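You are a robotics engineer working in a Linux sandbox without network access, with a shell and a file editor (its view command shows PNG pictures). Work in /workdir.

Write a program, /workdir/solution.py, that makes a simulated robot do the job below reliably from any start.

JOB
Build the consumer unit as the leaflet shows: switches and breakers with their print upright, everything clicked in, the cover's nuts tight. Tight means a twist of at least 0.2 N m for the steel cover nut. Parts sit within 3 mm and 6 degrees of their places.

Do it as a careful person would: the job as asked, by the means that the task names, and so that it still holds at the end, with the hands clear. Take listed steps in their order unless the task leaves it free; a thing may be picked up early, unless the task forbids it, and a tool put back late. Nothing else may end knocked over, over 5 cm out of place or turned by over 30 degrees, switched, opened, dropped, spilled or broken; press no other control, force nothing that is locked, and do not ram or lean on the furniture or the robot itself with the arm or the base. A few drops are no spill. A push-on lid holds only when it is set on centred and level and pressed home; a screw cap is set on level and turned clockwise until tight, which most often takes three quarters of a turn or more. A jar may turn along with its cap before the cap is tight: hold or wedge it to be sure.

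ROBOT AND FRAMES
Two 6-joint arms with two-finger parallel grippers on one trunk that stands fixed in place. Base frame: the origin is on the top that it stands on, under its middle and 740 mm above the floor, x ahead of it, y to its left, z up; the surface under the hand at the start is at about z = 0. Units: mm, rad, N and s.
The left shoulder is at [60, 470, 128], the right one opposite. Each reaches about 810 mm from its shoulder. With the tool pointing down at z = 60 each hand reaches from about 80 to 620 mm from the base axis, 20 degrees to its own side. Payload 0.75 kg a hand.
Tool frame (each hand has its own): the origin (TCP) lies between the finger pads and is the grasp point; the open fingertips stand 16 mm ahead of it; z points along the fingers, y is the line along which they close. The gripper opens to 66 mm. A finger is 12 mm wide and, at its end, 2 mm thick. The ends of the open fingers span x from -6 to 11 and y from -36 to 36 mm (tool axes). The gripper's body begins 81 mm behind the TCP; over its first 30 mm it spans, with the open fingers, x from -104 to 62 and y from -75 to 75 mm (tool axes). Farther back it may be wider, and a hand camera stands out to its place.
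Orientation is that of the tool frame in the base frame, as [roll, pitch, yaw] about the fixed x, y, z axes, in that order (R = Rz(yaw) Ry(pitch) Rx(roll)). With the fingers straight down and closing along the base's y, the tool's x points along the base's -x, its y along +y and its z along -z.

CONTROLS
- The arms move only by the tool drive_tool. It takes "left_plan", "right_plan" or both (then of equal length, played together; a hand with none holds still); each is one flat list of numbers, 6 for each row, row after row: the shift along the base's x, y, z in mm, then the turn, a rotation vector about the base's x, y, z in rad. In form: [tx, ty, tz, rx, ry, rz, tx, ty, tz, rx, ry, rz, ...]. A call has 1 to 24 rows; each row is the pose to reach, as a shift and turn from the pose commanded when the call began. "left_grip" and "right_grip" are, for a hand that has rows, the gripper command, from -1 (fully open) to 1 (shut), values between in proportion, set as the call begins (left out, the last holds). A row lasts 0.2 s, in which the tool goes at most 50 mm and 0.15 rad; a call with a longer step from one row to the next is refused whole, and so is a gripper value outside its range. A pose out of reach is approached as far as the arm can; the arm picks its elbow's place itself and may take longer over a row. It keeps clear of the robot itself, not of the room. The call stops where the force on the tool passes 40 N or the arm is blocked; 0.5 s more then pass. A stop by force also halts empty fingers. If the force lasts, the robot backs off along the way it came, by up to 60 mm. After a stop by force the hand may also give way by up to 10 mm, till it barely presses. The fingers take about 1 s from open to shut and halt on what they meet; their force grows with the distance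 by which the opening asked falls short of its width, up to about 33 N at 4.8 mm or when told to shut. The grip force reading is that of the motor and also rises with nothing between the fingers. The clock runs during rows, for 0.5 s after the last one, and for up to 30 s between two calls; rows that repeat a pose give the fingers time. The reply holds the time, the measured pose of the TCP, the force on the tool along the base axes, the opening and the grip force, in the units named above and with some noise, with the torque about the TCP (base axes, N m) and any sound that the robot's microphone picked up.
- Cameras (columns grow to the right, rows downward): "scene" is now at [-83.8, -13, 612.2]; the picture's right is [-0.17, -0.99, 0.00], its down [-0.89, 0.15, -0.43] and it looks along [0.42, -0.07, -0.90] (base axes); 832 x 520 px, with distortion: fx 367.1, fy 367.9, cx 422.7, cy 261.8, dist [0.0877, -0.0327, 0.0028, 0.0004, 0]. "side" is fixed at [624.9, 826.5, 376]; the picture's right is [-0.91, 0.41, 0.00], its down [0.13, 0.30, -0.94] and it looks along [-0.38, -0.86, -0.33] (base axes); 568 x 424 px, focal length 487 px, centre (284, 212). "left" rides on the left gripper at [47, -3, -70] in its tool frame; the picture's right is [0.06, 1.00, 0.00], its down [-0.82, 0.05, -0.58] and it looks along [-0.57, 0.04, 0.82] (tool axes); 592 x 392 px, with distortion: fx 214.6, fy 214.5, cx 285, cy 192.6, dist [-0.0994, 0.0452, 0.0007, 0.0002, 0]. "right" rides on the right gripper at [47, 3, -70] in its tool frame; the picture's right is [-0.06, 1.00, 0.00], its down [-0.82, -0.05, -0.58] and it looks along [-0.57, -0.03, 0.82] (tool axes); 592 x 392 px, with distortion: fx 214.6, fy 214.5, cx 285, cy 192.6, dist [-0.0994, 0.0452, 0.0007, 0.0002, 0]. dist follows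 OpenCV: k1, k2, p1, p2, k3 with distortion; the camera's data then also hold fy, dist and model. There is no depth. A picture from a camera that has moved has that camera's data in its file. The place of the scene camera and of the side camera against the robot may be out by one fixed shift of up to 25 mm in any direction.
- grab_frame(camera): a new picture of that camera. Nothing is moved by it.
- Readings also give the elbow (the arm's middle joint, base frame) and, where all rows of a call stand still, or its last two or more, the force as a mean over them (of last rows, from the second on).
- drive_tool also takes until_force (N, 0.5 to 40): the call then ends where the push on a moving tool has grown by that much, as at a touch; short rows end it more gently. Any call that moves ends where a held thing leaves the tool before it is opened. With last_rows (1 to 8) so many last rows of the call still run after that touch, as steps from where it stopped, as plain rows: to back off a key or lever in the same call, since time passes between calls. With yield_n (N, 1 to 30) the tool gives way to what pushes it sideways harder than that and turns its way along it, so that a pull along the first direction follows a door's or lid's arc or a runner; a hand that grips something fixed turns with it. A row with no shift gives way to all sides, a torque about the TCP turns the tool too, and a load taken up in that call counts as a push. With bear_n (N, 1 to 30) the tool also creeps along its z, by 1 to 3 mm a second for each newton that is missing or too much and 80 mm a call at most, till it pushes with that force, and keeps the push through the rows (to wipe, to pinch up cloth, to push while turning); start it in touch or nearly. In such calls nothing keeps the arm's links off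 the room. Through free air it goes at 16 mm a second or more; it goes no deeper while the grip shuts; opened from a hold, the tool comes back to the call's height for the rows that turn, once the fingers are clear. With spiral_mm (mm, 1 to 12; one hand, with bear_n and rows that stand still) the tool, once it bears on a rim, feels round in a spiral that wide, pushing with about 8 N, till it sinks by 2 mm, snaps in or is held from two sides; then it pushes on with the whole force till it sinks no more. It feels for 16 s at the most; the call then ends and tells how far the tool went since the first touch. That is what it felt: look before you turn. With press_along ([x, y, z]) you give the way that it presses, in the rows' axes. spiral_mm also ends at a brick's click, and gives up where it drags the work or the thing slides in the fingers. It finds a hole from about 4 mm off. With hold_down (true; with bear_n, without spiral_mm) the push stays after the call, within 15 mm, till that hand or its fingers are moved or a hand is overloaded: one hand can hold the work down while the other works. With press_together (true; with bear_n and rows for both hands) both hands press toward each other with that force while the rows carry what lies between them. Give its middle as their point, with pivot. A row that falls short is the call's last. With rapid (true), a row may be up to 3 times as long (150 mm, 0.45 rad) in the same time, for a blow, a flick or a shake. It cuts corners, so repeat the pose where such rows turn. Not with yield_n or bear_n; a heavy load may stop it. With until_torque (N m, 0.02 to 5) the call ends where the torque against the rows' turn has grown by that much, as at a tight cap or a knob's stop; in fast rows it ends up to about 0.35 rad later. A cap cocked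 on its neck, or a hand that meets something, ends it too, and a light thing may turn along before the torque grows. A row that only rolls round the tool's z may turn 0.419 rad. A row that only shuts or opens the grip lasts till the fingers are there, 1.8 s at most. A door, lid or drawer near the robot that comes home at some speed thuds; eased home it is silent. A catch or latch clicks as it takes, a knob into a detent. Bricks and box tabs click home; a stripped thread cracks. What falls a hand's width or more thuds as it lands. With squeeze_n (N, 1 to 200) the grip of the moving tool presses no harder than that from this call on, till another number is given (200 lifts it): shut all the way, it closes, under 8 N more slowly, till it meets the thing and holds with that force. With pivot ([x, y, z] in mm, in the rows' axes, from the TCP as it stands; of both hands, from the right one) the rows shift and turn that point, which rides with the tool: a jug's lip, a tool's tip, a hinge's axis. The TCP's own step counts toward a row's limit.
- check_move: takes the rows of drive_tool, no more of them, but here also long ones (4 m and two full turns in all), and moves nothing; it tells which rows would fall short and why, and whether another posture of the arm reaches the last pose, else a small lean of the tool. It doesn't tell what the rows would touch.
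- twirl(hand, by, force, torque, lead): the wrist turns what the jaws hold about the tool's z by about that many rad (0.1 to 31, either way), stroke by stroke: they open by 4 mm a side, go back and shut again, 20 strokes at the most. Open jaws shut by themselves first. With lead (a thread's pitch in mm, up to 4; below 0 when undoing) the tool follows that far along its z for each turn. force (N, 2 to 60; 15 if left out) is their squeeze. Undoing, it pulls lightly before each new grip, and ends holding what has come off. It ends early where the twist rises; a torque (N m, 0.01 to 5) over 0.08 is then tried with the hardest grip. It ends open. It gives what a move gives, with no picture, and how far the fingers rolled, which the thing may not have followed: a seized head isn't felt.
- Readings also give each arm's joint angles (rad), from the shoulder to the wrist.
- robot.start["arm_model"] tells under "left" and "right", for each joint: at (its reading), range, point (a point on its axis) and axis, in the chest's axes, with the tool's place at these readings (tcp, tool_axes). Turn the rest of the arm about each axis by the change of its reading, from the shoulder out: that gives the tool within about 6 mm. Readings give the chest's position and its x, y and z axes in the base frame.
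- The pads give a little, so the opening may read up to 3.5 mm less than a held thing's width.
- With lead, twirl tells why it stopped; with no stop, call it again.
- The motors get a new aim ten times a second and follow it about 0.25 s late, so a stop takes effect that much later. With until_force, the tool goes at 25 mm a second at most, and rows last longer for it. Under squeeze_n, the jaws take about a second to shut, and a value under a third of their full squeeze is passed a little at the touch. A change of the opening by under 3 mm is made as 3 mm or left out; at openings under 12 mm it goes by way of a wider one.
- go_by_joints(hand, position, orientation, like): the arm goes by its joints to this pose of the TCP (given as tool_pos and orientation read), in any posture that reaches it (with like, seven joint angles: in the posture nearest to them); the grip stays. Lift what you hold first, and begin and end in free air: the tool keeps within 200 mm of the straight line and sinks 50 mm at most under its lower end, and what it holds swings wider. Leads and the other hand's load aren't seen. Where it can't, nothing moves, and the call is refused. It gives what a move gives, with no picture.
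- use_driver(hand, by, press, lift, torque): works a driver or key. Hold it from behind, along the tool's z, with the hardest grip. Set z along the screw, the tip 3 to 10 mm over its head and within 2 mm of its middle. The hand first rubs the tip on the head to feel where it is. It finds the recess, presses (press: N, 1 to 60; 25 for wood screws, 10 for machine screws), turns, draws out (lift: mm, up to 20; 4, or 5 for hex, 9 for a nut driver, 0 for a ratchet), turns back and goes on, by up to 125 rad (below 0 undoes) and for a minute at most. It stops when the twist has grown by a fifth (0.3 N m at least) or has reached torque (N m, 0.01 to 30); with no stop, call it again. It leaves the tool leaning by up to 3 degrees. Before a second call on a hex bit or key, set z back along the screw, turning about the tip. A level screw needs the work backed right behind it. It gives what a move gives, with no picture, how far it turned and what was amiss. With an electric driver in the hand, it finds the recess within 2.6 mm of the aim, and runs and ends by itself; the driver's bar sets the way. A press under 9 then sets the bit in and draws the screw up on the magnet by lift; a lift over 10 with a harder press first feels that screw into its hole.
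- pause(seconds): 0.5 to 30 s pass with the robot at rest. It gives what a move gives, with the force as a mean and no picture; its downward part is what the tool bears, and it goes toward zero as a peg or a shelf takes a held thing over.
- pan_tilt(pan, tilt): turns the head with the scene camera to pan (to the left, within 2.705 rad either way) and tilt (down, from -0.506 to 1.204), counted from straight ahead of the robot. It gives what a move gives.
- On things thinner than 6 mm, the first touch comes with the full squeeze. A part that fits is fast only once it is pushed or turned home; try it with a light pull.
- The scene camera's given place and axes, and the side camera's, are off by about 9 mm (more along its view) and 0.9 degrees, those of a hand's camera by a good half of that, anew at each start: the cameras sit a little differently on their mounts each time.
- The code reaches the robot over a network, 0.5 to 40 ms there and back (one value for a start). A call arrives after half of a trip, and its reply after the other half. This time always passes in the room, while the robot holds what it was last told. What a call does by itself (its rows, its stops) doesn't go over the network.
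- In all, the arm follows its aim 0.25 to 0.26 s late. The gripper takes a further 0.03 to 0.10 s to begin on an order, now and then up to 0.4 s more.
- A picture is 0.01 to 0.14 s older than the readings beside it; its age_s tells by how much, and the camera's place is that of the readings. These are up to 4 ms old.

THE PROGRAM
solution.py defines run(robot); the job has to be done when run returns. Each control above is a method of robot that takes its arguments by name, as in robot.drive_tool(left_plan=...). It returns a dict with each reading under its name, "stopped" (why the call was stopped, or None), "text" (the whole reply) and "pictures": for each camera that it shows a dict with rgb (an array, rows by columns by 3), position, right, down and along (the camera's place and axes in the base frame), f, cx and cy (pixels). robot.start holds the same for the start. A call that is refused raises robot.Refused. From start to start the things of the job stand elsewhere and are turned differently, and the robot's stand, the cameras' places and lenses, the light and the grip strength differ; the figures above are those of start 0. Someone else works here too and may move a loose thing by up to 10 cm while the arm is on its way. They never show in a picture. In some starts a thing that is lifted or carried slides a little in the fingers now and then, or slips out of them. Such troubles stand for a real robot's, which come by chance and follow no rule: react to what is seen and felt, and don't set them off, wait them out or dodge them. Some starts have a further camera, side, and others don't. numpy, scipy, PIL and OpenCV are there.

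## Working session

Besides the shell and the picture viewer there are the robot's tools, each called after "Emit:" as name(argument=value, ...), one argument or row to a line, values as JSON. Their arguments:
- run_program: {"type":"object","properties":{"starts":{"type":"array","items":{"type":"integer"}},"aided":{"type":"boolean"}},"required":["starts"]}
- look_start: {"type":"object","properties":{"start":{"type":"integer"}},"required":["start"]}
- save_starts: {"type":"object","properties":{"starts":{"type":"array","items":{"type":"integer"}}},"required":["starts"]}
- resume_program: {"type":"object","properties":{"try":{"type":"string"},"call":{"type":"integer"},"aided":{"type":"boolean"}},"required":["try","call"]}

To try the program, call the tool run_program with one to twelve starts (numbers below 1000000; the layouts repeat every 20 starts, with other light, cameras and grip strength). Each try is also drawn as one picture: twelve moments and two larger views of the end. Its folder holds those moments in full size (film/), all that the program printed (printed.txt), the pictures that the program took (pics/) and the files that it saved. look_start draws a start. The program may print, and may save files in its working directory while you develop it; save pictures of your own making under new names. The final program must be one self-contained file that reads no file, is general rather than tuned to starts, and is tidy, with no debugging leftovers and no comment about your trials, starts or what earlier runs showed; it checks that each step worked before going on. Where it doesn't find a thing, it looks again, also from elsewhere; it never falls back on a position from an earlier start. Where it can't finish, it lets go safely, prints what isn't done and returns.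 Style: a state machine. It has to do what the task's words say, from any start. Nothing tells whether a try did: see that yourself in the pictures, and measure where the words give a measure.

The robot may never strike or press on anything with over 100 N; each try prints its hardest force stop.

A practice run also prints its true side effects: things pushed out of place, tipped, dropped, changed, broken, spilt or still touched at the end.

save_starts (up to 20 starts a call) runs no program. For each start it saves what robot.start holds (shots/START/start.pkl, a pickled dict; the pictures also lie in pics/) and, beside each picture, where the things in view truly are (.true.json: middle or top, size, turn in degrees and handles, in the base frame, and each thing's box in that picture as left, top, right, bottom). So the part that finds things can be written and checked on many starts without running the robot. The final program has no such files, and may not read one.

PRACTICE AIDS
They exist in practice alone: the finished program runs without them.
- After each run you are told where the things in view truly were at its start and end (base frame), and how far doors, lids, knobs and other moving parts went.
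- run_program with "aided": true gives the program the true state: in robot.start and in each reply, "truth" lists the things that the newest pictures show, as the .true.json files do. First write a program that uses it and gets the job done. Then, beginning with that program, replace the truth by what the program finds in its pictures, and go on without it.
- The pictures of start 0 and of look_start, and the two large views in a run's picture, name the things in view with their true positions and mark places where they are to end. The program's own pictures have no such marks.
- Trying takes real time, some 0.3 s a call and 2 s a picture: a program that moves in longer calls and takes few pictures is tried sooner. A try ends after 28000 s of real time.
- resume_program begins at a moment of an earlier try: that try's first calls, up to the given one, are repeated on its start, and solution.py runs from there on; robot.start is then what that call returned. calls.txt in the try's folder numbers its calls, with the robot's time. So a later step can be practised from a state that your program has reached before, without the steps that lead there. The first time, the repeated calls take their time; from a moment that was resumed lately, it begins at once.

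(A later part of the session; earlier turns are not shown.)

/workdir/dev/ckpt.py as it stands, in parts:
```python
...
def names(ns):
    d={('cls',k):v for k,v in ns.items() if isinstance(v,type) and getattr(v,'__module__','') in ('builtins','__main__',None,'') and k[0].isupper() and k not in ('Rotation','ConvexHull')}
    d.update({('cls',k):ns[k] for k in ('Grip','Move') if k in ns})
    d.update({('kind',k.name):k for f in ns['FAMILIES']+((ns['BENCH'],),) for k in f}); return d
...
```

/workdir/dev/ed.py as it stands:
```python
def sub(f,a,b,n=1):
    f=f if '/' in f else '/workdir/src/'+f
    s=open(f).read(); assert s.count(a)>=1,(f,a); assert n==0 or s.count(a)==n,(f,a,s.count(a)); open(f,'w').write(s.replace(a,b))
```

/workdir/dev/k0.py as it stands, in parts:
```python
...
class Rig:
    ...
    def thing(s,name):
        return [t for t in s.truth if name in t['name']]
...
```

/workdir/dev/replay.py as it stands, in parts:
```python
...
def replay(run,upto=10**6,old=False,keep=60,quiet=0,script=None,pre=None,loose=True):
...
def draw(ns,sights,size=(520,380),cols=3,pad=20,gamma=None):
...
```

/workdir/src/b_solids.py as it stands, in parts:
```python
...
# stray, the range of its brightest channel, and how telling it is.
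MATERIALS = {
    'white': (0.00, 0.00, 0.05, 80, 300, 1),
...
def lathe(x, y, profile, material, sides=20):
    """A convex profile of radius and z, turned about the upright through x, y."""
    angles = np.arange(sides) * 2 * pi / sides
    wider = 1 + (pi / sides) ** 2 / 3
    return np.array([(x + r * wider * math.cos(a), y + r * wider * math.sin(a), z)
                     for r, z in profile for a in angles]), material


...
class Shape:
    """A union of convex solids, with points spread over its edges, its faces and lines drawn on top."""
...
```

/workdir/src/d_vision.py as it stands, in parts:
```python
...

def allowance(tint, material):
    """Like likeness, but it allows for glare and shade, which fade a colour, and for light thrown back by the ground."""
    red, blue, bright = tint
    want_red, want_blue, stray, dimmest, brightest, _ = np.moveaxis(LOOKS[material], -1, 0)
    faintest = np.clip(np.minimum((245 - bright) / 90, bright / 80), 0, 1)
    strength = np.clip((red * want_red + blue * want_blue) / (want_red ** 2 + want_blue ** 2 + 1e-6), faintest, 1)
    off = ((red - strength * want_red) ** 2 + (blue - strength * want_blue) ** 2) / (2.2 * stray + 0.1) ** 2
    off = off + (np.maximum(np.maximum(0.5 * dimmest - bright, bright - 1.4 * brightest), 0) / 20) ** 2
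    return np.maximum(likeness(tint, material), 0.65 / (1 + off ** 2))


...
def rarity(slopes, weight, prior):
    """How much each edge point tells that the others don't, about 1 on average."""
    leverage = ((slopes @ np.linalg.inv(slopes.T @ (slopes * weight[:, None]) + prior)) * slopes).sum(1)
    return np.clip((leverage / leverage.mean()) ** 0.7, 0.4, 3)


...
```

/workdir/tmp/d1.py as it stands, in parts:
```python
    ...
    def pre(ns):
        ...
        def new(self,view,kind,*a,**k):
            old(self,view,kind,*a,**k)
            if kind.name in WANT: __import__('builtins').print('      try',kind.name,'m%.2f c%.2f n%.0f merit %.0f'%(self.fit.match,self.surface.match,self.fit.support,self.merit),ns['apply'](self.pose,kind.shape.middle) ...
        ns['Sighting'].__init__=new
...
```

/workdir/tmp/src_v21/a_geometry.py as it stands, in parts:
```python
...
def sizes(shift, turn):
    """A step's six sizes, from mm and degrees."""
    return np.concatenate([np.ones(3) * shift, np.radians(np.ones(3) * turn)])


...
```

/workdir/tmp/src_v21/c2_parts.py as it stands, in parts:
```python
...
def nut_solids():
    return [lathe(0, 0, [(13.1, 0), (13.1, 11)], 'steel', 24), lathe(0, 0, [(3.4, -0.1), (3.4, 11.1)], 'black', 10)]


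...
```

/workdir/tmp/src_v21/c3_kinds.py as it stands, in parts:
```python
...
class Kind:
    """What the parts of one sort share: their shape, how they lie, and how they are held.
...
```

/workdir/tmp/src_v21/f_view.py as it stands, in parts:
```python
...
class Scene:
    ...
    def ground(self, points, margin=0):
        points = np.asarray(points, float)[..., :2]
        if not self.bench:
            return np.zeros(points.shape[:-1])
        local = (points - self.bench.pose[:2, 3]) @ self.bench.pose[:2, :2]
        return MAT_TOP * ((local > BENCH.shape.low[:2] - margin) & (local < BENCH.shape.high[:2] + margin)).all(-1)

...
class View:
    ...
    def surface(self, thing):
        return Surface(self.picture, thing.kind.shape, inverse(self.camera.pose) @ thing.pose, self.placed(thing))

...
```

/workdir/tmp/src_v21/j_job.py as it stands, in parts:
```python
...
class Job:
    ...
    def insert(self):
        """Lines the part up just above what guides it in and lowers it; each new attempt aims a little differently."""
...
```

View /workdir/tmp/a.png

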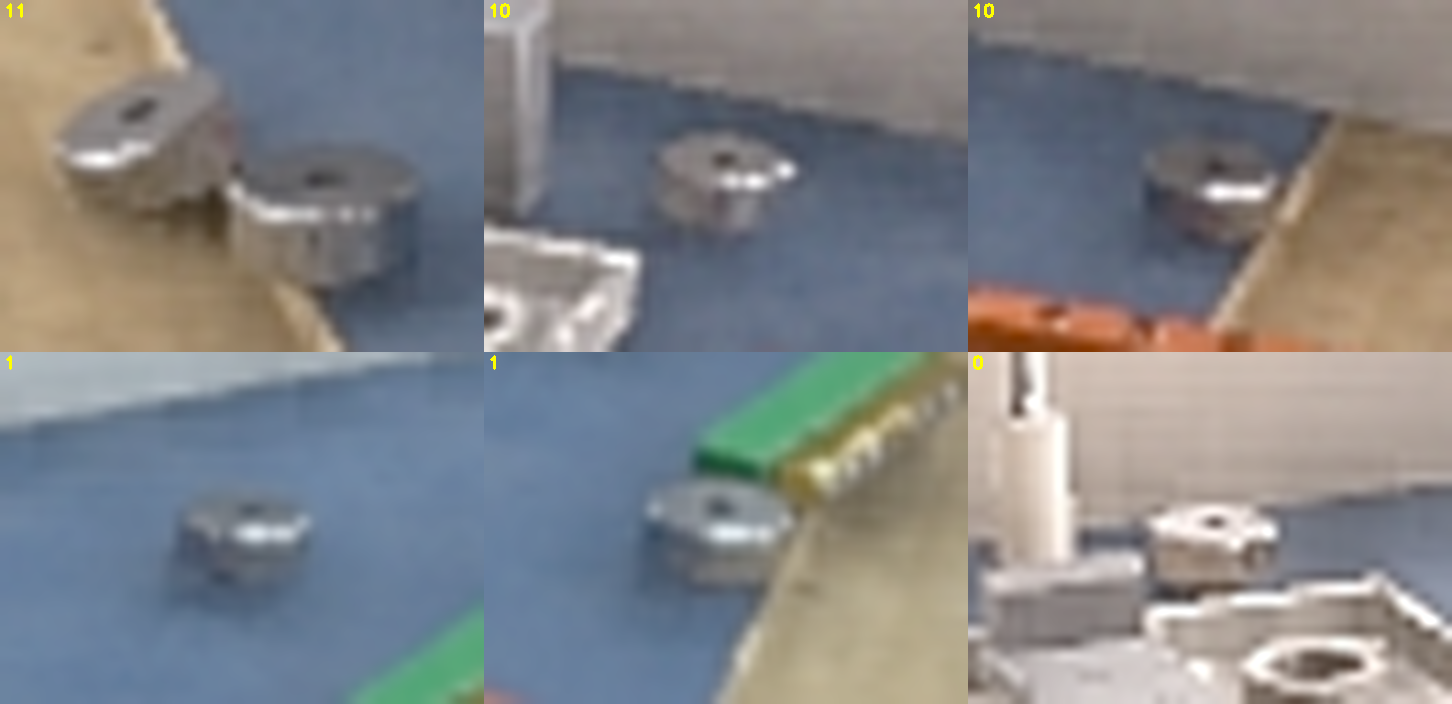

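```bash
cd /workdir; cat src/c0_arm.py | sed -n 1,73p | grep -n "def pointing" -A8; grep -n "def pointing" -A10 src/*.py | head -30; cat solution.py; cat dev/plan.json; cat src/h_plan.py
```

```text
71:def pointing(facing, lean=0.0):
72-    """A tool that points down, its camera looking along a heading, its fingers leaning that way."""
73-    return rot_z(facing) @ rot_y(-lean) @ np.diag([-1.0, 1.0, -1.0])
src/c0_arm.py:71:def pointing(facing, lean=0.0):
src/c0_arm.py-72-    """A tool that points down, its camera looking along a heading, its fingers leaning that way."""
src/c0_arm.py-73-    return rot_z(facing) @ rot_y(-lean) @ np.diag([-1.0, 1.0, -1.0])
import sys
sys.path.insert(0, '/workdir/dev')
import devrun
def run(robot):
    devrun.main(robot, '/workdir/dev/x_part.py', 4500)
{"cap":420,"31":[14,15,16],"32":[14,15,16],"33":[14,15,16],"34":[14,15,16],"35":[0,1,3,4],"36":[2,3,4],"37":[2,3,4],"38":[0,1,3,4],"39":[5,6,7,13],"52":[5,6,7,8],"50":[0,1,5,6],"44":[0,1,5,6]}


# ---------------------------------------------------------------- planning the grips

# Corners of the hand that come nearest to the ground, and where the hands meet to pass a part over.
HAND_CORNERS = np.vstack([corners for corners, _ in HAND_BODY])
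MEETING_POINTS = np.array([(290, 0, 170), (230, 0, 200), (330, 0, 230)])
Move = collections.namedtuple('Move', 'action arm grip station taker', defaults=[None])


def strain(side, tools, floor):
    """What poses of the tool cost the arm, with no regard to things in the way; infinite if it can't take them."""
    cost = np.full(tools.shape[:-2], np.inf)
    lowest = (tools[..., 2, :3] @ HAND_CORNERS.T).min(-1) + tools[..., 2, 3]
    likely = (tools[..., 2, 2] < 0.1) & (lowest > floor)
    q = joints_for(side, tools[likely])
    tilt, room = np.arccos(np.clip(-tools[likely][:, 2, 2], -1, 1)), leeway(q)
    cost[likely] = np.where(room > 0, 1 + 0.5 * tilt ** 2 + 5 * np.maximum(0, 1.1 - q[:, 2]) ** 2
                            + 8 * np.maximum(0, 0.25 - room) ** 2 + 2 * (tilt > 1.1) * (lowest[likely] < 70), np.inf)
    return cost


def reach_in(kind, tool):
    """How far the fingertips of a grip reach past the part's nearest edge between them."""
    points = apply(inverse(tool), kind.beads)
    return TIP[2] - points[np.abs(points[:, 0] - TIP[0]) < 16, 2].min()


def free_spots(scene, room, kind):
    """Flat and roomy spots, to the left, in the middle and to the right, where a part can be set down."""
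    spots = np.mgrid[130:420:15, -360:361:15].reshape(2, -1).T
    around = turns(np.arange(12) * pi / 6, 2)[:, :2, 0] * (0.85 * kind.shape.radius + 6)
    spots = spots[np.ptp(scene.ground(spots[:, None] + around), axis=1) == 0]
    beads = np.pad(spots, ((0, 0), (0, 1)), constant_values=20)[:, None] + 0.0
    gaps = Room(lambda points: -np.inf, room.obstacles).clearance(beads, np.array([kind.shape.radius + 25]))
    spots, gaps = spots[gaps > -15], gaps[gaps > -15]
    return [spots[(norm(spots - aim, axis=1) - 2.5 * gaps).argmin()]
            for aim in ((210, 0), (250, 190), (250, -190)) if len(spots)]


class Planner:
    """Finds the cheapest chain of picks, set-downs and hand-overs that brings a part to a seat, or to any free spot.

    Its graph joins holds (an arm with a grip) to the poses at which they can take or leave the part,
    and these to places, which gather the poses that look the same: the goal, where the part is now, and
    others. Edges are checked for collisions only once they lie on the cheapest path; least is the gap
    that they must leave. After setbacks, chance has a say in the costs, so that other ways are tried.
    """

    def __init__(self, scene, arms, thing, seat, least, setbacks):
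        self.arms, self.kind, self.room = arms, thing.kind, Room.of(scene, thing)
        self.seats, self.least, self.checked = seat is not None, least, {}
        kind, holder = thing.kind, next((arm for arm in arms if arm.held is thing), None)
        self.grips = list(kind.grips) + ([holder.actual_grip()] if holder else [])
        self.spare = np.array([9] * len(kind.grips) + [3] * bool(holder))
        self.holds = list(itertools.product(arms, self.grips))
        usable = np.array([not holder or grip is not self.grips[-1] or arm is holder for arm, grip in self.holds])
        places = [(0, scene.base.pose @ seat)] if self.seats else []
        places += [] if holder else [(1, self.levelled(thing))]
        stances = itertools.product(free_spots(scene, self.room, kind), kind.stances[~kind.rare])
        places += [((i + 2) * self.seats, kind.resting(R, spot, scene.ground(spot))) for i, (spot, R) in enumerate(stances)]
        self.place = np.repeat([number for number, _ in places], len(kind.same))
        self.poses = np.array([T @ same for _, T in places for same in kind.same]).reshape(-1, 4, 4)
        self.goal = len(self.holds) + len(self.poses)
        self.start = (arms.index(holder) + 1) * len(self.grips) - 1 if holder else self.goal + 1

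        cost = self.strains(self.poses, scene.ground(self.poses[:, :3, 3]))
        cost[~usable] = np.inf
        if self.seats:
            cost[:, self.place == 0] += [[self.seating(grip, same) for same in kind.same] for _, grip in self.holds]
        hold, at = np.nonzero(np.isfinite(cost))
        weight = cost[hold, at]
        for i in np.flatnonzero((self.place[at] == 1) | (hold == self.start)):
            arm, grip = self.holds[hold[i]]
            weight[i] += 0.1 * norm(joints_for(arm.side, self.poses[at[i]] @ grip.tool) - arm.q)
        edges = [(hold, len(self.holds) + at, weight)] + ([self.hand_overs(usable)] if kind in BARS else [])
        rows, columns, weights = map(np.concatenate, zip(*edges))
        weights += np.random.default_rng(setbacks).random(len(weights)) * min(setbacks, 3) * 0.6
        self.graph = csr_matrix((np.append(weights, np.full(len(self.poses), 0.01)), (
            np.append(rows, np.arange(len(self.holds), self.goal)), np.append(columns, self.goal + self.place))),
            shape=(self.goal + len(places) + 2,) * 2)

    def seating(self, grip, same):
        """What a grip costs at the seat; more if the hand leans over the modules that are in already."""
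        return grip.seating * (4 if self.kind in MODULES and (same @ grip.tool)[0, 2] > 0 else 1)

    @staticmethod
    def levelled(thing):
        """A thing's pose; a round one is turned about its axis till its y is level."""
        T = thing.pose
        return T @ pose(rot_z(math.atan2(T[2, 1], T[2, 0]))) if thing.kind.round else T

    def strains(self, poses, ground):
        tools = poses @ np.array([grip.tool for grip in self.grips])[:, None]
        return np.vstack([strain(arm.side, tools, ground + self.spare[:, None]) for arm in self.arms])

    def hand_overs(self, usable):
        """The edges between holds of the two arms that can meet in the air, each at an own part of the bar."""
        self.meetings = np.array([pose(R, MEETING_POINTS[i % 3]) for i, R in enumerate(
            Rotation.random(450, np.random.default_rng(3)).as_matrix())])
        self.meeting_cost = self.strains(self.meetings, 70)
        self.meeting_cost[~usable] = np.inf
        left, right = np.split(self.meeting_cost, 2)
        along = np.array([apply(grip.tool, TIP)[0] for grip in self.grips])
        cost = np.where(np.abs(along[:, None] - along) > 20, (left[:, None] + right).min(2), np.inf)
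        a, b = np.nonzero(np.isfinite(cost))
        return a, b + len(self.grips), cost[a, b] + 0.5

    def check(self, a, b):
        """The stations that an edge stands for, and what they add to its cost."""
        arm, grip = self.holds[a]
        if b >= len(self.holds):
            at = b - len(self.holds)
            least = self.least - 2 * (self.seats and self.place[at] == 0)
            station = Station(self.room, arm.side, self.kind, self.poses[at], grip, least)
            return {a: station}, station.cost
        for i in np.argsort(self.meeting_cost[a] + self.meeting_cost[b])[:3]:
            stations = {}
            for own, other in ((a, b), (b, a)):
                (arm, grip), (partner, its_grip) = self.holds[own], self.holds[other]
                posture = Posture(partner.side, joints_for(partner.side, self.meetings[i] @ its_grip.tool))
                stations[own] = Station(self.room.with_arm(posture, its_grip.width), arm.side, self.kind,
                                        self.meetings[i], grip, 4.0, lifts=False)
            if np.isfinite(cost := stations[a].cost + stations[b].cost):
                return stations, cost
        return None, np.inf

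    def chain(self):
        """The nodes of the cheapest path that is free of collisions, or None."""
        for _ in range(400):
            cost, before = dijkstra(self.graph, directed=False, indices=self.goal, return_predecessors=True)
            if cost[self.start] > 100:
                return None
            nodes = [self.start]
            while nodes[-1] != self.goal:
                nodes.append(before[nodes[-1]])
            fresh = [edge for edge in map(tuple, map(sorted, itertools.pairwise(nodes)))
                     if edge[0] < len(self.holds) and edge not in self.checked]
            if not fresh:
                return nodes
            for edge in fresh:
                self.checked[edge], extra = self.check(*edge)
                self.graph[edge] += min(extra, 1000)
                if np.isinf(extra):
                    break
            else:
                if len(self.checked) > 40:
                    return nodes
        return None

    def next_move(self):
        nodes = self.chain()
        if nodes is None:
            return None
        if self.start >= len(self.holds):
            hold, action = nodes[2], 'pick'
            return Move(action, *self.holds[hold], self.checked[hold, nodes[1]][hold])
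        stations = self.checked[tuple(sorted(nodes[:2]))]
        if nodes[1] < len(self.holds):
            return Move('hand_over', *self.holds[self.start], stations[self.start],
                        Move('pick', *self.holds[nodes[1]], stations[nodes[1]]))
        action = 'seat' if self.seats and self.place[nodes[1] - len(self.holds)] == 0 else 'set_down'
        return Move(action, *self.holds[self.start], stations[self.start])
```

```bash
cd /workdir; for d in runs/021_start*; do awk -v d=${d#runs/021_start} '/^== /{s=$2} /LOST/{print d,s,$2,$3,$4,$5,$6,$7}' $d/out.txt; done | awk '{k=$1" "$2" "$4; if(k!=p) printf "\n%s:", k; p=k; printf " %s", $3; for(i=5;i<=NF;i++) if($i ~ /^[mc][0-9]/) printf "%s", $i}' | cut -c1-220; echo; grep -n "'wood'\|'mat'\|'white'\|'mirror'\|'steel'" src/b_solids.py; cat dev/replay.py
```

```text
31 pick nut: #90m0.77c0.93 #218m0.07c0.34
31 survey nut: #220m0.00c0.42
31 inspect nut: #225m0.17c0.37
32 set_down nut: #68m0.75c0.82 #262m0.83c0.50 #262m0.87c0.50
32 pick nut: #275m0.72c0.89
33 survey base: #206m0.36c0.60
33 inspect yellow: #209m0.62c0.67
33 inspect green: #209m0.65c0.77
33 inspect yellow: #242m0.64c0.68
33 inspect green: #242m0.69c0.78
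33 inspect yellow: #244m0.69c0.70
33 set_down green: #264m0.94c0.60
33 inspect nut: #271m0.64c0.97
34 pick nut: #61m0.78c0.92 #71m0.78c0.91 #82m0.75c0.92 #113m0.03c0.26
34 survey nut: #117m0.03c0.18
34 pick nut: #164m0.77c0.90 #176m0.77c0.88 #190m0.77c0.92
35 inspect neutral: #45m0.80c0.59
37 hand_over neutral: #187m0.86c0.57 #187m0.86c0.57
38 pick grommet: #58m0.68c0.82
39 pick main: #17m0.76c0.59 #27m0.76c0.59
39 pick trip: #109m0.70c0.59 #114m0.71c0.60 #118m0.69c0.59 #127m0.69c0.60 #131m0.73c0.60 #135m0.68c0.59
39 inspect nut: #179m0.68c0.62
44 pick grommet: #54m0.68c0.93 #54m0.68c0.92
44 set_down grommet: #62m0.68c0.92
50 insert grommet: #29m0.70c0.95 #29m0.70c0.95
52 insert trip: #143m0.60c0.92 #143m0.40c0.84 #150m0.69c0.95 #150m0.44c0.91 #157m0.65c0.95 #157m0.48c0.92 #166m0.44c0.94 #166m0.44c0.92 #168m0.62c0.94 #168m0.62c0.96 #175m0.59c0.94 #175m0.44c0.92 #184m0.66c0.97

8:    'white': (0.00, 0.00, 0.05, 80, 300, 1),
12:    'steel': (0.05, -0.03, 0.08, 30, 300, 1.5),
20:    'mat': (-0.17, 0.21, 0.05, 35, 185, 0),
21:    'wood': (0.15, -0.33, 0.09, 50, 300, 0),
23:    'mirror': (0.00, 0.00, 9, 0, 999, 0),
"""offline replay of a dev run: ns=replay(run, upto=call) runs the present src on the recorded replies"""
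import os,sys,pickle,re,glob,traceback
os.environ['OMP_NUM_THREADS']=os.environ['OPENBLAS_NUM_THREADS']='1'
sys.path.insert(0,'/workdir/dev')
import mk,devrun,cv2,numpy as np
class Done(BaseException): pass
class Tape:
    class Refused(Exception): pass
    def __init__(s,run,upto,loose):
        s.run=run; s.R=mk.replies(run); s.i=0; s.n=0; s.upto=upto; s.start=s.R[0][2]; s.loose=loose
        s.files=sorted((f for f in glob.glob(f'/workdir/runs/{run}/pics/*.png') if '/000_' not in f),key=lambda f:int(os.path.basename(f).split('_')[0]))
    def __getattr__(s,name):
        def call(**a):
            if s.i+1>=len(s.R) or s.n>=s.upto: raise Done()
            n,b,r=s.R[s.i+1]
            if s.loose and name!='grab_frame':
                if n=='grab_frame': return dict(s.last,text='')
            while s.loose and name=='grab_frame' and n!=name:
                s.i+=1; s.n+='refused' not in r
                if 'refused' not in r:
                    s.last=r
                    for arm in s.arms(): arm.read(r)
                if s.i+1>=len(s.R): raise Done()
                n,b,r=s.R[s.i+1]
            if n!=name or a.get('camera')!=b.get('camera'): print('DIVERGED at',s.n+1,name,a.get('camera'),'vs',n,b.get('camera')); raise Done()
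            s.i+=1
            if 'refused' in r: raise s.Refused(r['refused'])
            s.n+=1; s.last=r if 't' in r else getattr(s,'last',None)
            s.lastfile=s.files[0] if s.files else None
            r=dict(r,pictures={c:dict(p,rgb=cv2.imread(s.files.pop(0))[...,::-1].copy()) for c,p in r['pictures'].items()})
            return r
        return call
def replay(run,upto=10**6,old=False,keep=60,quiet=0,script=None,pre=None,loose=True):
    d=f'/workdir/runs/{run}'; ns={'START':int(re.search(r'start(\d+)',run).group(1))}; os.chdir('/workdir/tmp')
    if old: exec(compile(open(d+'/src.py').read(),d+'/src.py','exec'),ns)
    else: mk.load_src(ns)
    tape=Tape(run,upto,loose); ns['ROBOT']=rec=devrun.Rec(tape,None)
    class Count:
        def __get__(s,o,t): return tape.n
        def __set__(s,o,v): pass
    rec.__class__=type('R',(devrun.Rec,),{'n':Count()})
    if pre: pre(ns)
    exec(open(d+'/dev_hooks.py' if old else '/workdir/dev/hooks.py').read(),ns); ns['KEEP']=keep
    init=ns['Job'].__init__
    def grab(self,*a): init(self,*a); ns['JOB']=self
    ns['Job'].__init__=grab; tape.arms=lambda: ns['JOB'].rig.arms
    f=script or [f for f in glob.glob(d+'/dev_x*.py')][0]; exec(compile(open(f).read(),f,'exec'),ns)
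    import builtins
    ns['print']=lambda *a,**k: builtins.print(*a,**k) if tape.n>=quiet else None
    try: ns['experiment'](rec)
    except Done: pass
    os.chdir('/workdir'); return ns
def draw(ns,sights,size=(520,380),cols=3,pad=20,gamma=None):
    from mont import montage
    ims=[];L=[]
    for s in sights:
        pic=s.picture; f=s.fit
        a=pic.project(ns['apply'](f.pose,f.shape.hull)); lo=np.clip(a.min(0)-pad,0,(pic.width-30,pic.height-30)); hi=np.clip(a.max(0)+pad,lo+30,(pic.width,pic.height))
        sc=min(size[0]/(hi-lo)[0],size[1]/(hi-lo)[1],6)
        import copy; q=copy.copy(pic)
        if gamma: q.rgb=(np.clip(pic.rgb,0,255)/255)**gamma*255
        ims.append(mk.overlay(q,[f],sc,(*lo,*hi))[:size[1],:size[0]]); L.append('%s %s m%.2f'%(getattr(s,'n',''),s.kind.name[:6],f.match))
    montage(ims,cols=cols,labels=L,out='/workdir/tmp/a.png')
```

```bash
cd /workdir; export OMP_NUM_THREADS=1 OPENBLAS_NUM_THREADS=1; cat > tmp/l1.py <<'E'
import sys; sys.path.insert(0,'/workdir/dev')
from replay import *
import copy
S=[]
for st,upto,ns_ in eval(sys.argv[1]):
    ns=replay(f'021_start{st}',upto,old=True,keep=12,quiet=10**6)
    for n in ns_:
        c=[s for s in ns['SIGHTS'] if s.n==n and not s.good]
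        if c:
            s=c[-1]; sf=s.surface; t=ns['tints'](sf.colours); al=ns['allowance'](t,sf.paint); names=list(ns['MATERIAL'])
            bad=al<0.5
            print(st,n,s.kind.name,'m%.2f c%.2f'%(s.fit.match,sf.match),[(names[p],int((bad&(sf.paint==p)).sum()),np.round([np.median(x[bad&(sf.paint==p)]) for x in t],2).tolist()) for p in np.unique(sf.paint[bad])],len(al)); S.append(s)
draw(ns,S,cols=3,gamma=0.7)
E
time timeout 550 python3 tmp/l1.py "[(35,46,[45]),(37,188,[187]),(38,59,[58]),(39,18,[17]),(39,110,[109]),(44,55,[54]),(44,63,[62]),(50,30,[29]),(33,265,[264])]"
```

```text
35 45 neutral bar m0.80 c0.58 [('steel', 9, [0.17000000178813934, -0.2800000011920929, 97.16000366210938]), ('brass', 46, [0.03999999910593033, -0.029999999329447746, 90.77999877929688]), ('blue', 68, [-0.15000000596046448, 0.30000001192092896, 141.63999938964844])] 238
37 187 neutral bar m0.86 c0.57 [('brass', 3, [-0.009999999776482582, -0.15000000596046448, 127.30999755859375]), ('blue', 68, [-0.10000000149011612, 0.33000001311302185, 132.69000244140625])] 225
38 58 grommet m0.68 c0.82 [('black', 46, [0.11999999731779099, -0.17000000178813934, 105.20999908447266])] 227
39 17 main switch m0.76 c0.59 [('white', 20, [0.10999999940395355, -0.1599999964237213, 50.91999816894531]), ('steel', 13, [0.1599999964237213, -0.25, 37.52000045776367]), ('red', 9, [0.20999999344348907, 0.0, 115.47000122070312])] 226
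39 109 trip switch m0.70 c0.59 [('white', 32, [0.11999999731779099, -0.20000000298023224, 56.5]), ('black', 45, [0.14000000059604645, -0.2199999988079071, 17.489999771118164]), ('steel', 21, [0.12999999523162842, -0.23000000417232513, 52.849998474121094])] 238
44 54 grommet m0.68 c0.92 [('black', 6, [0.17000000178813934, -0.15000000596046448, 21.780000686645508])] 225
44 62 grommet m0.68 c0.92 [('black', 14, [-0.10000000149011612, 0.17000000178813934, 35.29999923706055])] 225
50 29 grommet m0.70 c0.95 [] 226
33 264 green breaker m0.94 c0.60 [('white', 74, [0.10000000149011612, -0.14000000059604645, 101.01000213623047]), ('green', 10, [-0.17000000178813934, -0.14000000059604645, 120.68000030517578])] 242
real	3m0.933s
user	2m57.496s
sys	0m0.692s
```

View /workdir/tmp/a.png

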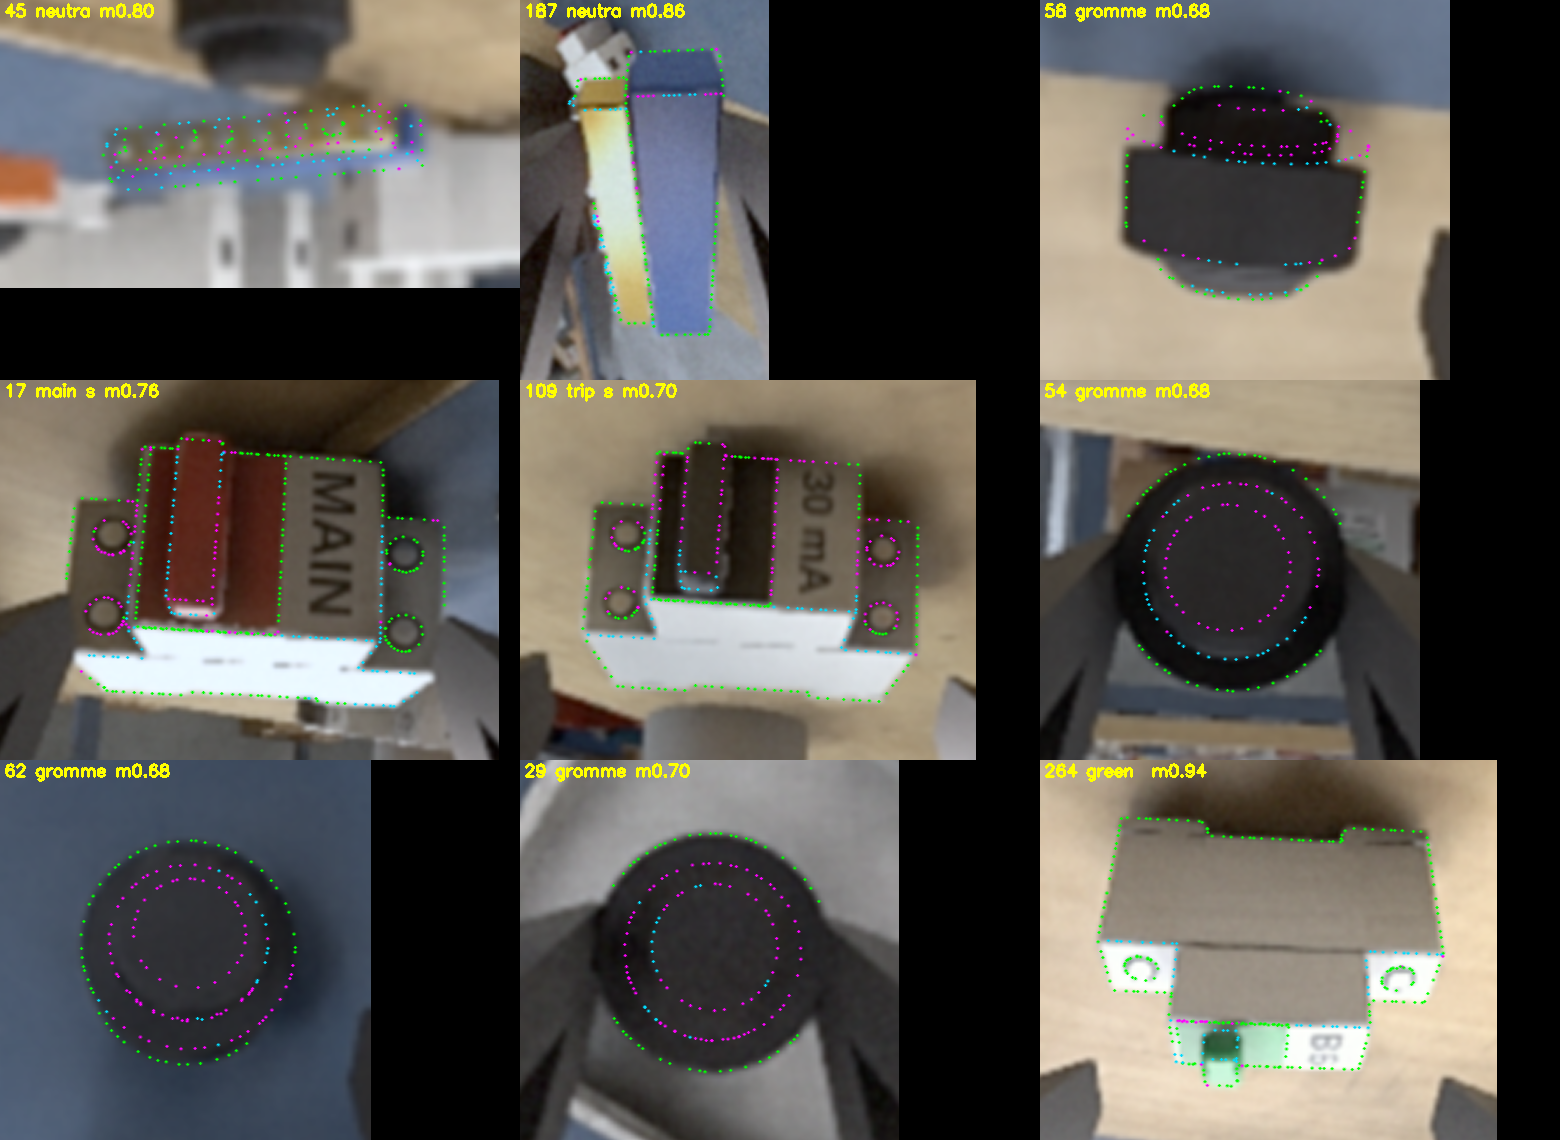

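```bash
cd /workdir; cat dev/ed.py; cat > tmp/e1.py <<'E'
import sys; sys.path.insert(0,'/workdir/dev')
from ed import sub
sub('c2_parts','''    return [lathe(0, 0, [(13.1, 0), (13.1, 11)], 'steel', 24), lathe(0, 0, [(3.4, -0.1), (3.4, 11.1)], 'black', 10)]
''','''    return [lathe(0, 0, [(7, 0), (7, 4)], 'mirror', 12), lathe(0, 0, [(12.4, 4), (13, 4.6)], 'steel', 24),
            lathe(0, 0, [(13, 4.6), (13, 14.4)], 'mirror', 24), lathe(0, 0, [(13, 14.4), (12.4, 15)], 'steel', 24),
            lathe(0, 0, [(3.1, -0.1), (3.1, 15.1)], 'black', 12)]
''')
sub('c3_kinds','''NUT = Kind('nut', Shape(nut_solids(), 0.6), [Z], [X], [X], round_=True,
           grips=grips((0, 0, 5.5), Y, Z, [0], 26.2, True, tip=TIP * Z)
           + grips((0, 0, 5.5), Y, Z, range(15, 91, 15), 26.2, False, 1.5, 2),
           entry=Entry(18.7, 14, sizes((0.7, 0.7, 2), (1.5, 1.5, 180)), clicks=False))
''','''NUT = Kind('nut', Shape(nut_solids(), 0.6), [Z], [X, -Z], round_=True,
           grips=grips((0, 0, 8), Y, Z, [0], 26, True, tip=TIP * Z)
           + grips((0, 0, 9), Y, Z, range(15, 181, 15), 26, False, 1, 2),
           entry=Entry(18.5, 13, sizes((0.7, 0.7, 2), (1.5, 1.5, 180)), clicks=False))
''')
sub('c3_kinds','''TWINS = {''','''FAMILY = {kind: family for family in FAMILIES for kind in family}
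TWINS = {''')
sub('d_vision','''    """Like likeness, but it allows for glare and shade, which fade a colour, and for light thrown back by the ground."""
    red, blue, bright = tint
    want_red, want_blue, stray, dimmest, brightest, _ = np.moveaxis(LOOKS[material], -1, 0)
    faintest = np.clip(np.minimum((245 - bright) / 90, bright / 80), 0, 1)
    strength = np.clip((red * want_red + blue * want_blue) / (want_red ** 2 + want_blue ** 2 + 1e-6), faintest, 1)
    off = ((red - strength * want_red) ** 2 + (blue - strength * want_blue) ** 2) / (2.2 * stray + 0.1) ** 2
''','''    """Like likeness, but it allows for glare and shade, which fade a colour, and for light thrown back by the wood."""
    red, blue, bright = tint
    want_red, want_blue, stray, dimmest, brightest, _ = np.moveaxis(LOOKS[material], -1, 0)
    faintest = np.clip(np.minimum((245 - bright) / 90, bright / 80), 0, 1)
    strength = np.clip((red * want_red + blue * want_blue) / (want_red ** 2 + want_blue ** 2 + 1e-6), faintest, 1)
    red, blue = red - strength * want_red, blue - strength * want_blue
    warmth = np.clip(0.55 * red - 0.83 * blue, 0, np.clip((150 - bright) / 400, 0, 0.17))
    off = ((red - 0.55 * warmth) ** 2 + (blue + 0.83 * warmth) ** 2) / (2.2 * stray + 0.1) ** 2
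''')
sub('d_vision','''            self.worth = outline.weight * rarity(self.slopes, self.trust, self.prior)
''','''            faint = (outline.paint == MATERIAL['black']).all(0)
            self.worth = outline.weight * rarity(self.slopes, self.trust, self.prior) * np.where(faint, 0.4, 1)
''')
sub('f_view','''        self.good = fit.match > (0.78 if kind is NUT else 0.7) and self.surface.match > 0.6 and fit.support > 10
''','''        spare = fit.match - (0.78 if kind.round else 0.7)
        self.good = spare > 0 and self.surface.match + min(spare, 0.1) > 0.6 and fit.support > 10
''')
sub('f_view','''        kinds = (GROMMET, NUT) if thing.kind.round else (thing.kind,)
''','''        kinds = FAMILY.get(thing.kind, [thing.kind])
''')
E
python3 tmp/e1.py; cat dev/bench.py dev/stock.py
```

```text
def sub(f,a,b,n=1):
    f=f if '/' in f else '/workdir/src/'+f
    s=open(f).read(); assert s.count(a)>=1,(f,a); assert n==0 or s.count(a)==n,(f,a,s.count(a)); open(f,'w').write(s.replace(a,b))
"""replays stock runs with the present src -> tmp/rs/900_startN/out.txt"""
import sys,os,time,contextlib; sys.path.insert(0,'/workdir/dev')
from replay import *
def one(run):
    d='/workdir/tmp/rs/900_'+run[4:]; os.makedirs(d,exist_ok=True); t=time.process_time()
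    with open(d+'/out.txt','w') as f, contextlib.redirect_stdout(f):
        try: replay(run,script='/workdir/dev/x_survey_replay.py',keep=1,pre=lambda ns: ns.update(RUN=run))
        except Exception: traceback.print_exc(file=sys.stdout)
        print('END cpu %.0f'%(time.process_time()-t))
if __name__=='__main__':
    import multiprocessing as mp
    runs=[os.path.basename(d) for p in sys.argv[1:] for d in sorted(glob.glob('/workdir/runs/'+p+'*'))]
    os.system('rm -rf /workdir/tmp/rs')
    with mp.Pool(2) as P: P.map(one,runs,1)
import sys,glob,re,numpy as np
for d in sorted(glob.glob(('/workdir/tmp/rs' if sys.argv[1]=='900' else '/workdir/runs')+'/%s_*'%sys.argv[1])):
    T=open(d+'/out.txt').read().splitlines(); print('##',d[-7:],[l[8:] for l in T if l.startswith('MISSING')],T[-1])
    for l in T:
        if 'Error' in l or 'Setback' in l: print('  ',l)
        if l.startswith('FINAL'):
            m=re.search(r'err\[(.*?)\] tilt (\d+)/(\d+)',l)
            if m:
                e=np.array(m.group(1).split(),float)
                if np.abs(e[:2]).max()>15 or abs(e[2])>2 or abs(int(m.group(2))-int(m.group(3)))>6: print('  ',l[6:])
    print('   nuts',[re.search(r'\[(.*?)\]',l).group(1).split()+[l[-1]] for l in T if l.startswith('FINAL nut')])Traceback (most recent call last):
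  File "/workdir/tmp/e1.py", line 3, in <module>
    sub('c2_parts','''    return [lathe(0, 0, [(13.1, 0), (13.1, 11)], 'steel', 24), lathe(0, 0, [(3.4, -0.1), (3.4, 11.1)], 'black', 10)]
    ~~~^^^^^^^^^^^^^^^^^^^^^^^^^^^^^^^^^^^^^^^^^^^^^^^^^^^^^^^^^^^^^^^^^^^^^^^^^^^^^^^^^^^^^^^^^^^^^^^^^^^^^^^^^^^^^^^^^^^^^^^^^^^^^^^^^^^
    ''','''    return [lathe(0, 0, [(7, 0), (7, 4)], 'mirror', 12), lathe(0, 0, [(12.4, 4), (13, 4.6)], 'steel', 24),
    ^^^^^^^^^^^^^^^^^^^^^^^^^^^^^^^^^^^^^^^^^^^^^^^^^^^^^^^^^^^^^^^^^^^^^^^^^^^^^^^^^^^^^^^^^^^^^^^^^^^^^^^^^^^^^^^^^
                lathe(0, 0, [(13, 4.6), (13, 14.4)], 'mirror', 24), lathe(0, 0, [(13, 14.4), (12.4, 15)], 'steel', 24),
                ^^^^^^^^^^^^^^^^^^^^^^^^^^^^^^^^^^^^^^^^^^^^^^^^^^^^^^^^^^^^^^^^^^^^^^^^^^^^^^^^^^^^^^^^^^^^^^^^^^^^^^^
                lathe(0, 0, [(3.1, -0.1), (3.1, 15.1)], 'black', 12)]
                ^^^^^^^^^^^^^^^^^^^^^^^^^^^^^^^^^^^^^^^^^^^^^^^^^^^^^
    ''')
    ^^^^
  File "/workdir/dev/ed.py", line 3, in sub
    s=open(f).read(); assert s.count(a)>=1,(f,a); assert n==0 or s.count(a)==n,(f,a,s.count(a)); open(f,'w').write(s.replace(a,b))
      ~~~~^^^
FileNotFoundError: [Errno 2] No such file or directory: '/workdir/src/c2_parts'
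```

```bash
cd /workdir; export OMP_NUM_THREADS=1 OPENBLAS_NUM_THREADS=1; sed -i "s|f=f if '/' in f else '/workdir/src/'+f|f=f if '/' in f else '/workdir/src/'+f+'.py'*(not f.endswith('.py'))|" dev/ed.py; sed -i 's/0.78 if kind.round else 0.7/0.78 if kind is NUT else 0.7/' tmp/e1.py; python3 tmp/e1.py; python3 dev/stock.py 900 > tmp/stock_old.txt; time timeout 560 python3 dev/bench.py 019 020; python3 dev/stock.py 900 > tmp/stock_new.txt; diff tmp/stock_old.txt tmp/stock_new.txt | grep -v "END cpu" | head -90; grep "##" tmp/stock_new.txt | tr '\n' ' '
```

```text
2,10c2,8
<    earth bar [167.3  17.6  14.4] err[-6.7  3.6 -0.6] tilt 98/90 yaw 81/79.0 1
<    nuts [['242.6', '90.1', '14.7', '1'], ['305.5', '-227.4', '14.5', '1'], ['482.5', '423.5', '13.2', '0']]
<    earth bar [ 200.6 -196.4   17.6] err[-1.4 -2.4  2.6] tilt 95/90 yaw -108/-107.0 1
<    nuts [['215.0', '-125.6', '16.4', '1'], ['261.2', '-255.3', '14.3', '1']]
<    neutral bar [199.7 283.8  13.4] err[ 2.7 -1.2  1.4] tilt 112/104 yaw -67/-67.0 1
<    grommet [364.1 213.9  23.1] err[  74.1 -124.1    3.1] tilt 90/0 yaw 132/75.0 0
<    nuts [['221.5', '-297.8', '18.0', '0'], ['242.1', '21.5', '14.6', '0'], ['627.4', '403.7', '5.6', '0']]
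---
>    earth bar [167.5  17.7  14.6] err[-6.5  3.7 -0.4] tilt 97/90 yaw 81/79.0 1
>    nuts [['244.1', '90.6', '16.6', '1'], ['305.4', '-229.1', '16.7', '1'], ['482.4', '421.1', '12.9', '0']]
>    nuts [['214.6', '-126.1', '17.0', '1'], ['258.2', '-254.9', '16.8', '1']]
>    neutral bar [199.1 283.9  13.1] err[ 2.1 -1.1  1.1] tilt 113/104 yaw -67/-67.0 1
>    nuts [['288.7', '336.3', '23.3', '2'], ['611.1', '394.2', '8.9', '0'], ['220.4', '-296.4', '17.4', '0'], ['240.3', '20.8', '16.6', '0']]
12,19c10,16
<    nuts [['305.0', '58.1', '14.4', '0'], ['265.8', '-136.7', '14.4', '1']]
<    cover [ 360.7 -353.1   45.4] err[ 0.7 -5.1  2.4] tilt 1/0 yaw 76/-104.0 1
<    main switch [432.2 480.4  26.6] err[-72.8 -10.6   1.6] tilt 90/86 yaw 159/89.0 0
<    nuts [['176.5', '-158.9', '14.8', '1'], ['272.0', '-148.6', '14.3', '1']]
<    neutral bar [ 195.5 -206.2   14.9] err[ 0.5  0.8 -0.1] tilt 103/90 yaw -16/-16.0 1
<    nuts [['312.2', '-300.0', '14.2', '1'], ['209.9', '-336.1', '15.3', '1']]
---
>    nuts [['302.9', '58.8', '16.7', '0'], ['265.1', '-140.5', '16.6', '1']]
>    main switch [431.8 481.0  26.4] err[-73.2 -10.0   1.4] tilt 90/86 yaw 165/89.0 0
>    nuts [['177.0', '-159.2', '16.1', '1'], ['270.7', '-150.9', '16.6', '1']]
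>    neutral bar [ 196.5 -207.3   14.6] err[ 1.5 -0.3 -0.4] tilt 105/90 yaw -16/-16.0 1
>    nuts [['196.5', '346.3', '25.2', '3'], ['308.7', '-304.6', '16.7', '1'], ['208.9', '-337.9', '15.6', '1']]
21,30c18,28
<    nuts [['286.9', '-92.5', '14.7', '1'], ['212.2', '-217.4', '14.5', '1']]
<    nuts [['227.7', '-114.9', '14.7', '2'], ['368.2', '-163.3', '14.3', '1']]
<    nuts [['249.4', '-165.1', '14.6', '0'], ['305.6', '-231.8', '14.6', '0']]
<    nuts [['267.6', '-191.3', '14.6', '1'], ['270.7', '75.7', '14.3', '1']]
<    grommet [204.2 349.9  14.5] err[ 6.2 -0.1  1.5] tilt 112/48 yaw -2/52.0 1
<    nuts [['340.5', '-145.0', '14.4', '1'], ['226.8', '-131.3', '17.6', '1']]
---
>    nuts [['287.7', '-89.1', '16.8', '1'], ['211.5', '-218.5', '16.9', '1']]
>    grommet [205.6  88.7  20.7] err[-0.4 -5.3  0.7] tilt 10/0 yaw -161/97.0 0
>    nuts [['255.6', '48.1', '23.4', '2'], ['227.0', '-115.9', '16.7', '2'], ['365.3', '-163.9', '16.7', '1']]
>    busbar [206.6 -26.8  13.7] err[ 3.6 -2.8 -2.3] tilt 96/0 yaw -108/71.0 1
>    nuts [['245.8', '-162.5', '16.6', '0'], ['300.5', '-228.2', '16.6', '0']]
>    nuts [['266.8', '-191.9', '16.8', '1'], ['268.7', '77.0', '16.7', '1']]
>    nuts [['339.0', '-146.1', '16.8', '1'], ['226.2', '-133.2', '16.5', '1'], ['203.9', '351.3', '20.7', '1']]
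## start20 ["[('main switch', -1), ('trip switch', 1), ('grommet', 1)]", "[('grommet', 1), ('nut', -1)]"] END cpu 18 ## start21 ["[('main switch', 1), ('trip switch', -1)]", '[]'] END cpu 17 ## start22 ["[('main switch', -1), ('trip switch', 1)]", "[('grommet', 2), ('nut', -2)]"] END cpu 19 ## start23 ['[]', '[]'] END cpu 17 ## start24 ["[('main switch', -1), ('trip switch', 1)]", "[('main switch', -1), ('trip switch', 1)]"] END cpu 22 ## start25 ["[('grommet', 1), ('nut', -1)]", "[('grommet', 1), ('nut', -1)]"] END cpu 21 ## start26 ['[]', '[]'] END cpu 17 ## start27 ["[('grommet', 1)]", "[('grommet', 1), ('nut', -1)]"] END cpu 18 ## start28 ["[('grommet', 1), ('nut', -1)]", '[]'] END cpu 17 ## start29 ['[]', '[]'] END cpu 17 ## start30 ["[('grommet', 1), ('nut', -1)]", "[('grommet', 1), ('nut', -1)]"] END cpu 14 
real	1m51.416s
user	3m16.880s
sys	0m0.987s
```

```bash
cd /workdir; cat dev/x_survey_replay.py; cat tmp/gr.py | head -50; grep -n "nut\|gromm" tmp/rs/900_start22/out.txt | head -30; sed -n 1,30p src/b_solids.py
```

```text
def experiment(robot):
    job=Job(robot); scene=job.scene; tape=robot._r; state=job.prepare
    for _ in range(6):
        if scene.base and all(a.calibrated for a in job.rig.arms): break
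        state=state()
    print('MISSING',[(k.name,scene.missing(k)) for f in FAMILIES for k in f if scene.missing(k)])
    while True:
        k=next((k for k in range(tape.i+1,len(tape.R)) if tape.R[k][0]=='grab_frame'),None)
        if k is None: break
        for j in range(tape.i+1,k):
            for a in job.rig.arms: a.read(tape.R[j][2])
        tape.n+=k-1-tape.i; tape.i=k-1
        if tape.R[k][1]['camera']=='scene': job.survey(); continue
        arm=job.rig.arms[tape.R[k][1]['camera']=='right']
        def off(t):
            p=apply(inverse(arm.tool.pose),t.middle); return np.hypot(p[0]+(0.2 if RUN>'012' else 0)*p[2],p[1])
        part=min(scene.parts,key=off)
        if off(part)>35:
            job.rig.look(arm); print('(skipped)'); continue
        job.rig.aim_at=lambda *a,**k: arm; job.part=part; job.inspect()
    print('MISSING',[(k.name,scene.missing(k)) for f in FAMILIES for k in f if scene.missing(k)])
    for part in scene.parts:
        t=true_of(part); print('FINAL',part.kind.name,part.middle,vs_truth(part),'yaw %.0f/%s'%(np.degrees(heading(part.pose[:3,0])),t and t['yaw']),len(part.vantages))
    dump_scene(scene,'/workdir/tmp/scene%d.pkl'%(START%20))
import sys; sys.path.insert(0,'/workdir/dev')
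import mk,pickle,numpy as np,cv2
mk.load_src(globals())
from mont import montage
D=[d for f in 'ABCD' for d in pickle.load(open(f'/workdir/tmp/grom{f}.pkl','rb'))]
def pic_of(d):
    p=Picture.__new__(Picture); p.rgb=d['rgb']; p.valid=d['valid']; p.height,p.width=p.valid.shape; p.f=d['f']; p.centre=np.float32(d['centre']); p.maps={}; return p
def crop(d,half=24,top=140,size=150):
    p=pic_of(d); k=GROMMET if d['kind']=='grommet' else NUT; m=apply(d['pose'],k.shape.middle); c=p.project(m); s=size/(2*half*p.f/m[2]*1.0)
    im=cv2.warpAffine(p.rgb,np.array([[s,0,size/2-s*c[0]],[0,s,size/2-s*c[1]]]),(size,size),flags=cv2.INTER_CUBIC)
    return (np.clip(im/top,0,1)**0.7*255).astype(np.uint8)
if __name__=='__main__':
    G=[(i,d) for i,d in enumerate(D) if d['truth'] and (d['truth']['tilt']>5 or d['held'])]
    print(len(D),len([d for d in D if d['truth']]),len(G))
    montage([crop(d,size=190) for i,d in G],cols=8,labels=['%d t%.0f d%.0f'%(i,d['truth']['tilt'],norm(d['pose'][:3,3])) for i,d in G])
17:   adopt #4 grommet m0.94 c0.95 n27 [312.4 347.9  19.5] err[22.4  9.9 -0.5] tilt 0/0
18:   adopt #4 nut m0.82 c0.90 n23 [632.4 399.6   8.9] 
19:   adopt #4 nut m0.95 c0.98 n29 [ 231.6 -285.8   17.4] 
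20:   adopt #4 grommet m0.74 c0.74 n10 [381.9 222.3  23.1] err[  91.9 -115.7    3.1] tilt 90/0
38:   track #14 grommet m0.89 c0.94 n48 [-0.0 -0.3 -0.2|-0.1 -0.2 -4.3] err[ 8.0 -2.3 -0.5] tilt 0/0
39:== inspect  #15 t24 grommet
40:   adopt #16 grommet m0.90 c0.94 n48 [297.6 336.7  19.4] err[ 7.6 -1.3 -0.6] tilt 0/0
42:== inspect  #17 t24 grommet
43:   adopt #18 nut m0.92 c0.89 n94 [282.7 331.1  22.8] 
49:   LOST  #20 grommet m0.45 c0.54 n7 [0.0 0.0 0.0|0.0 0.0 0.0] err[  71.1 -125.0    3.1] tilt 90/0
50:   flipped grommet m0.22 -339 -> grommet m0.18 -210
51:   NOT FOUND again #20 grommet 130 [361.1 213.0  23.1] err[  71.1 -125.0    3.1] tilt 90/0
60:   LOST  #24 grommet m0.43 c0.65 n11 [0.0 0.0 0.0|0.0 0.0 0.0] err[  71.4 -125.2    3.1] tilt 90/0
61:   NOT FOUND again #24 grommet 130 [361.4 212.8  23.1] err[  71.4 -125.2    3.1] tilt 90/0
78:   LOST  #35 grommet m0.16 c0.57 n4 [0.0 0.0 0.0|0.0 0.0 0.0] err[  73.0 -126.4    3.1] tilt 90/0
79:   flipped grommet m0.20 -475 -> grommet m0.24 -463
80:   NOT FOUND again #35 grommet 130 [363.0 211.6  23.1] err[  73.0 -126.4    3.1] tilt 90/0
97:   adopt #48 nut m0.88 c0.93 n43 [240.3  20.8  16.6] 
98:MISSING [('grommet', 2), ('nut', -2)]
112:FINAL nut [288.7 336.3  23.3]  yaw 32/None 2
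113:FINAL nut [611.1 394.2   8.9]  yaw 14/None 0
114:FINAL nut [ 220.4 -296.4   17.4]  yaw 1/None 0
115:FINAL nut [240.3  20.8  16.6]  yaw 14/None 0


# ---------------------------------------------------------------- solid models

# A material's look under white light: the logs of red and of blue over green, how far these may
# stray, the range of its brightest channel, and how telling it is.
MATERIALS = {
    'white': (0.00, 0.00, 0.05, 80, 300, 1),
    'grey': (-0.02, 0.04, 0.045, 50, 200, 1),
    'rail': (0.01, 0.00, 0.05, 60, 185, 1),
    'black': (0.00, 0.03, 0.055, 0, 75, 1.5),
    'steel': (0.05, -0.03, 0.08, 30, 300, 1.5),
    'brass': (0.16, -0.52, 0.18, 45, 300, 1.5),
    'copper': (0.45, -0.35, 0.17, 40, 300, 1.5),
    'orange': (0.62, -0.52, 0.15, 55, 300, 2),
    'red': (0.95, -0.10, 0.22, 50, 300, 3),
    'yellow': (0.15, -1.10, 0.26, 105, 300, 3),
    'green': (-0.68, -0.45, 0.19, 35, 240, 2),
    'blue': (-0.40, 0.55, 0.12, 55, 300, 2),
    'mat': (-0.17, 0.21, 0.05, 35, 185, 0),
    'wood': (0.15, -0.33, 0.09, 50, 300, 0),
    'robot': (0.00, 0.00, 0.12, 0, 135, 0),
    'mirror': (0.00, 0.00, 9, 0, 999, 0),
}
MATERIAL = {name: i for i, name in enumerate(MATERIALS)}
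LOOKS = np.array(list(MATERIALS.values()), np.float32)
NOTHING = -1


def box(x, y, z, material):
```

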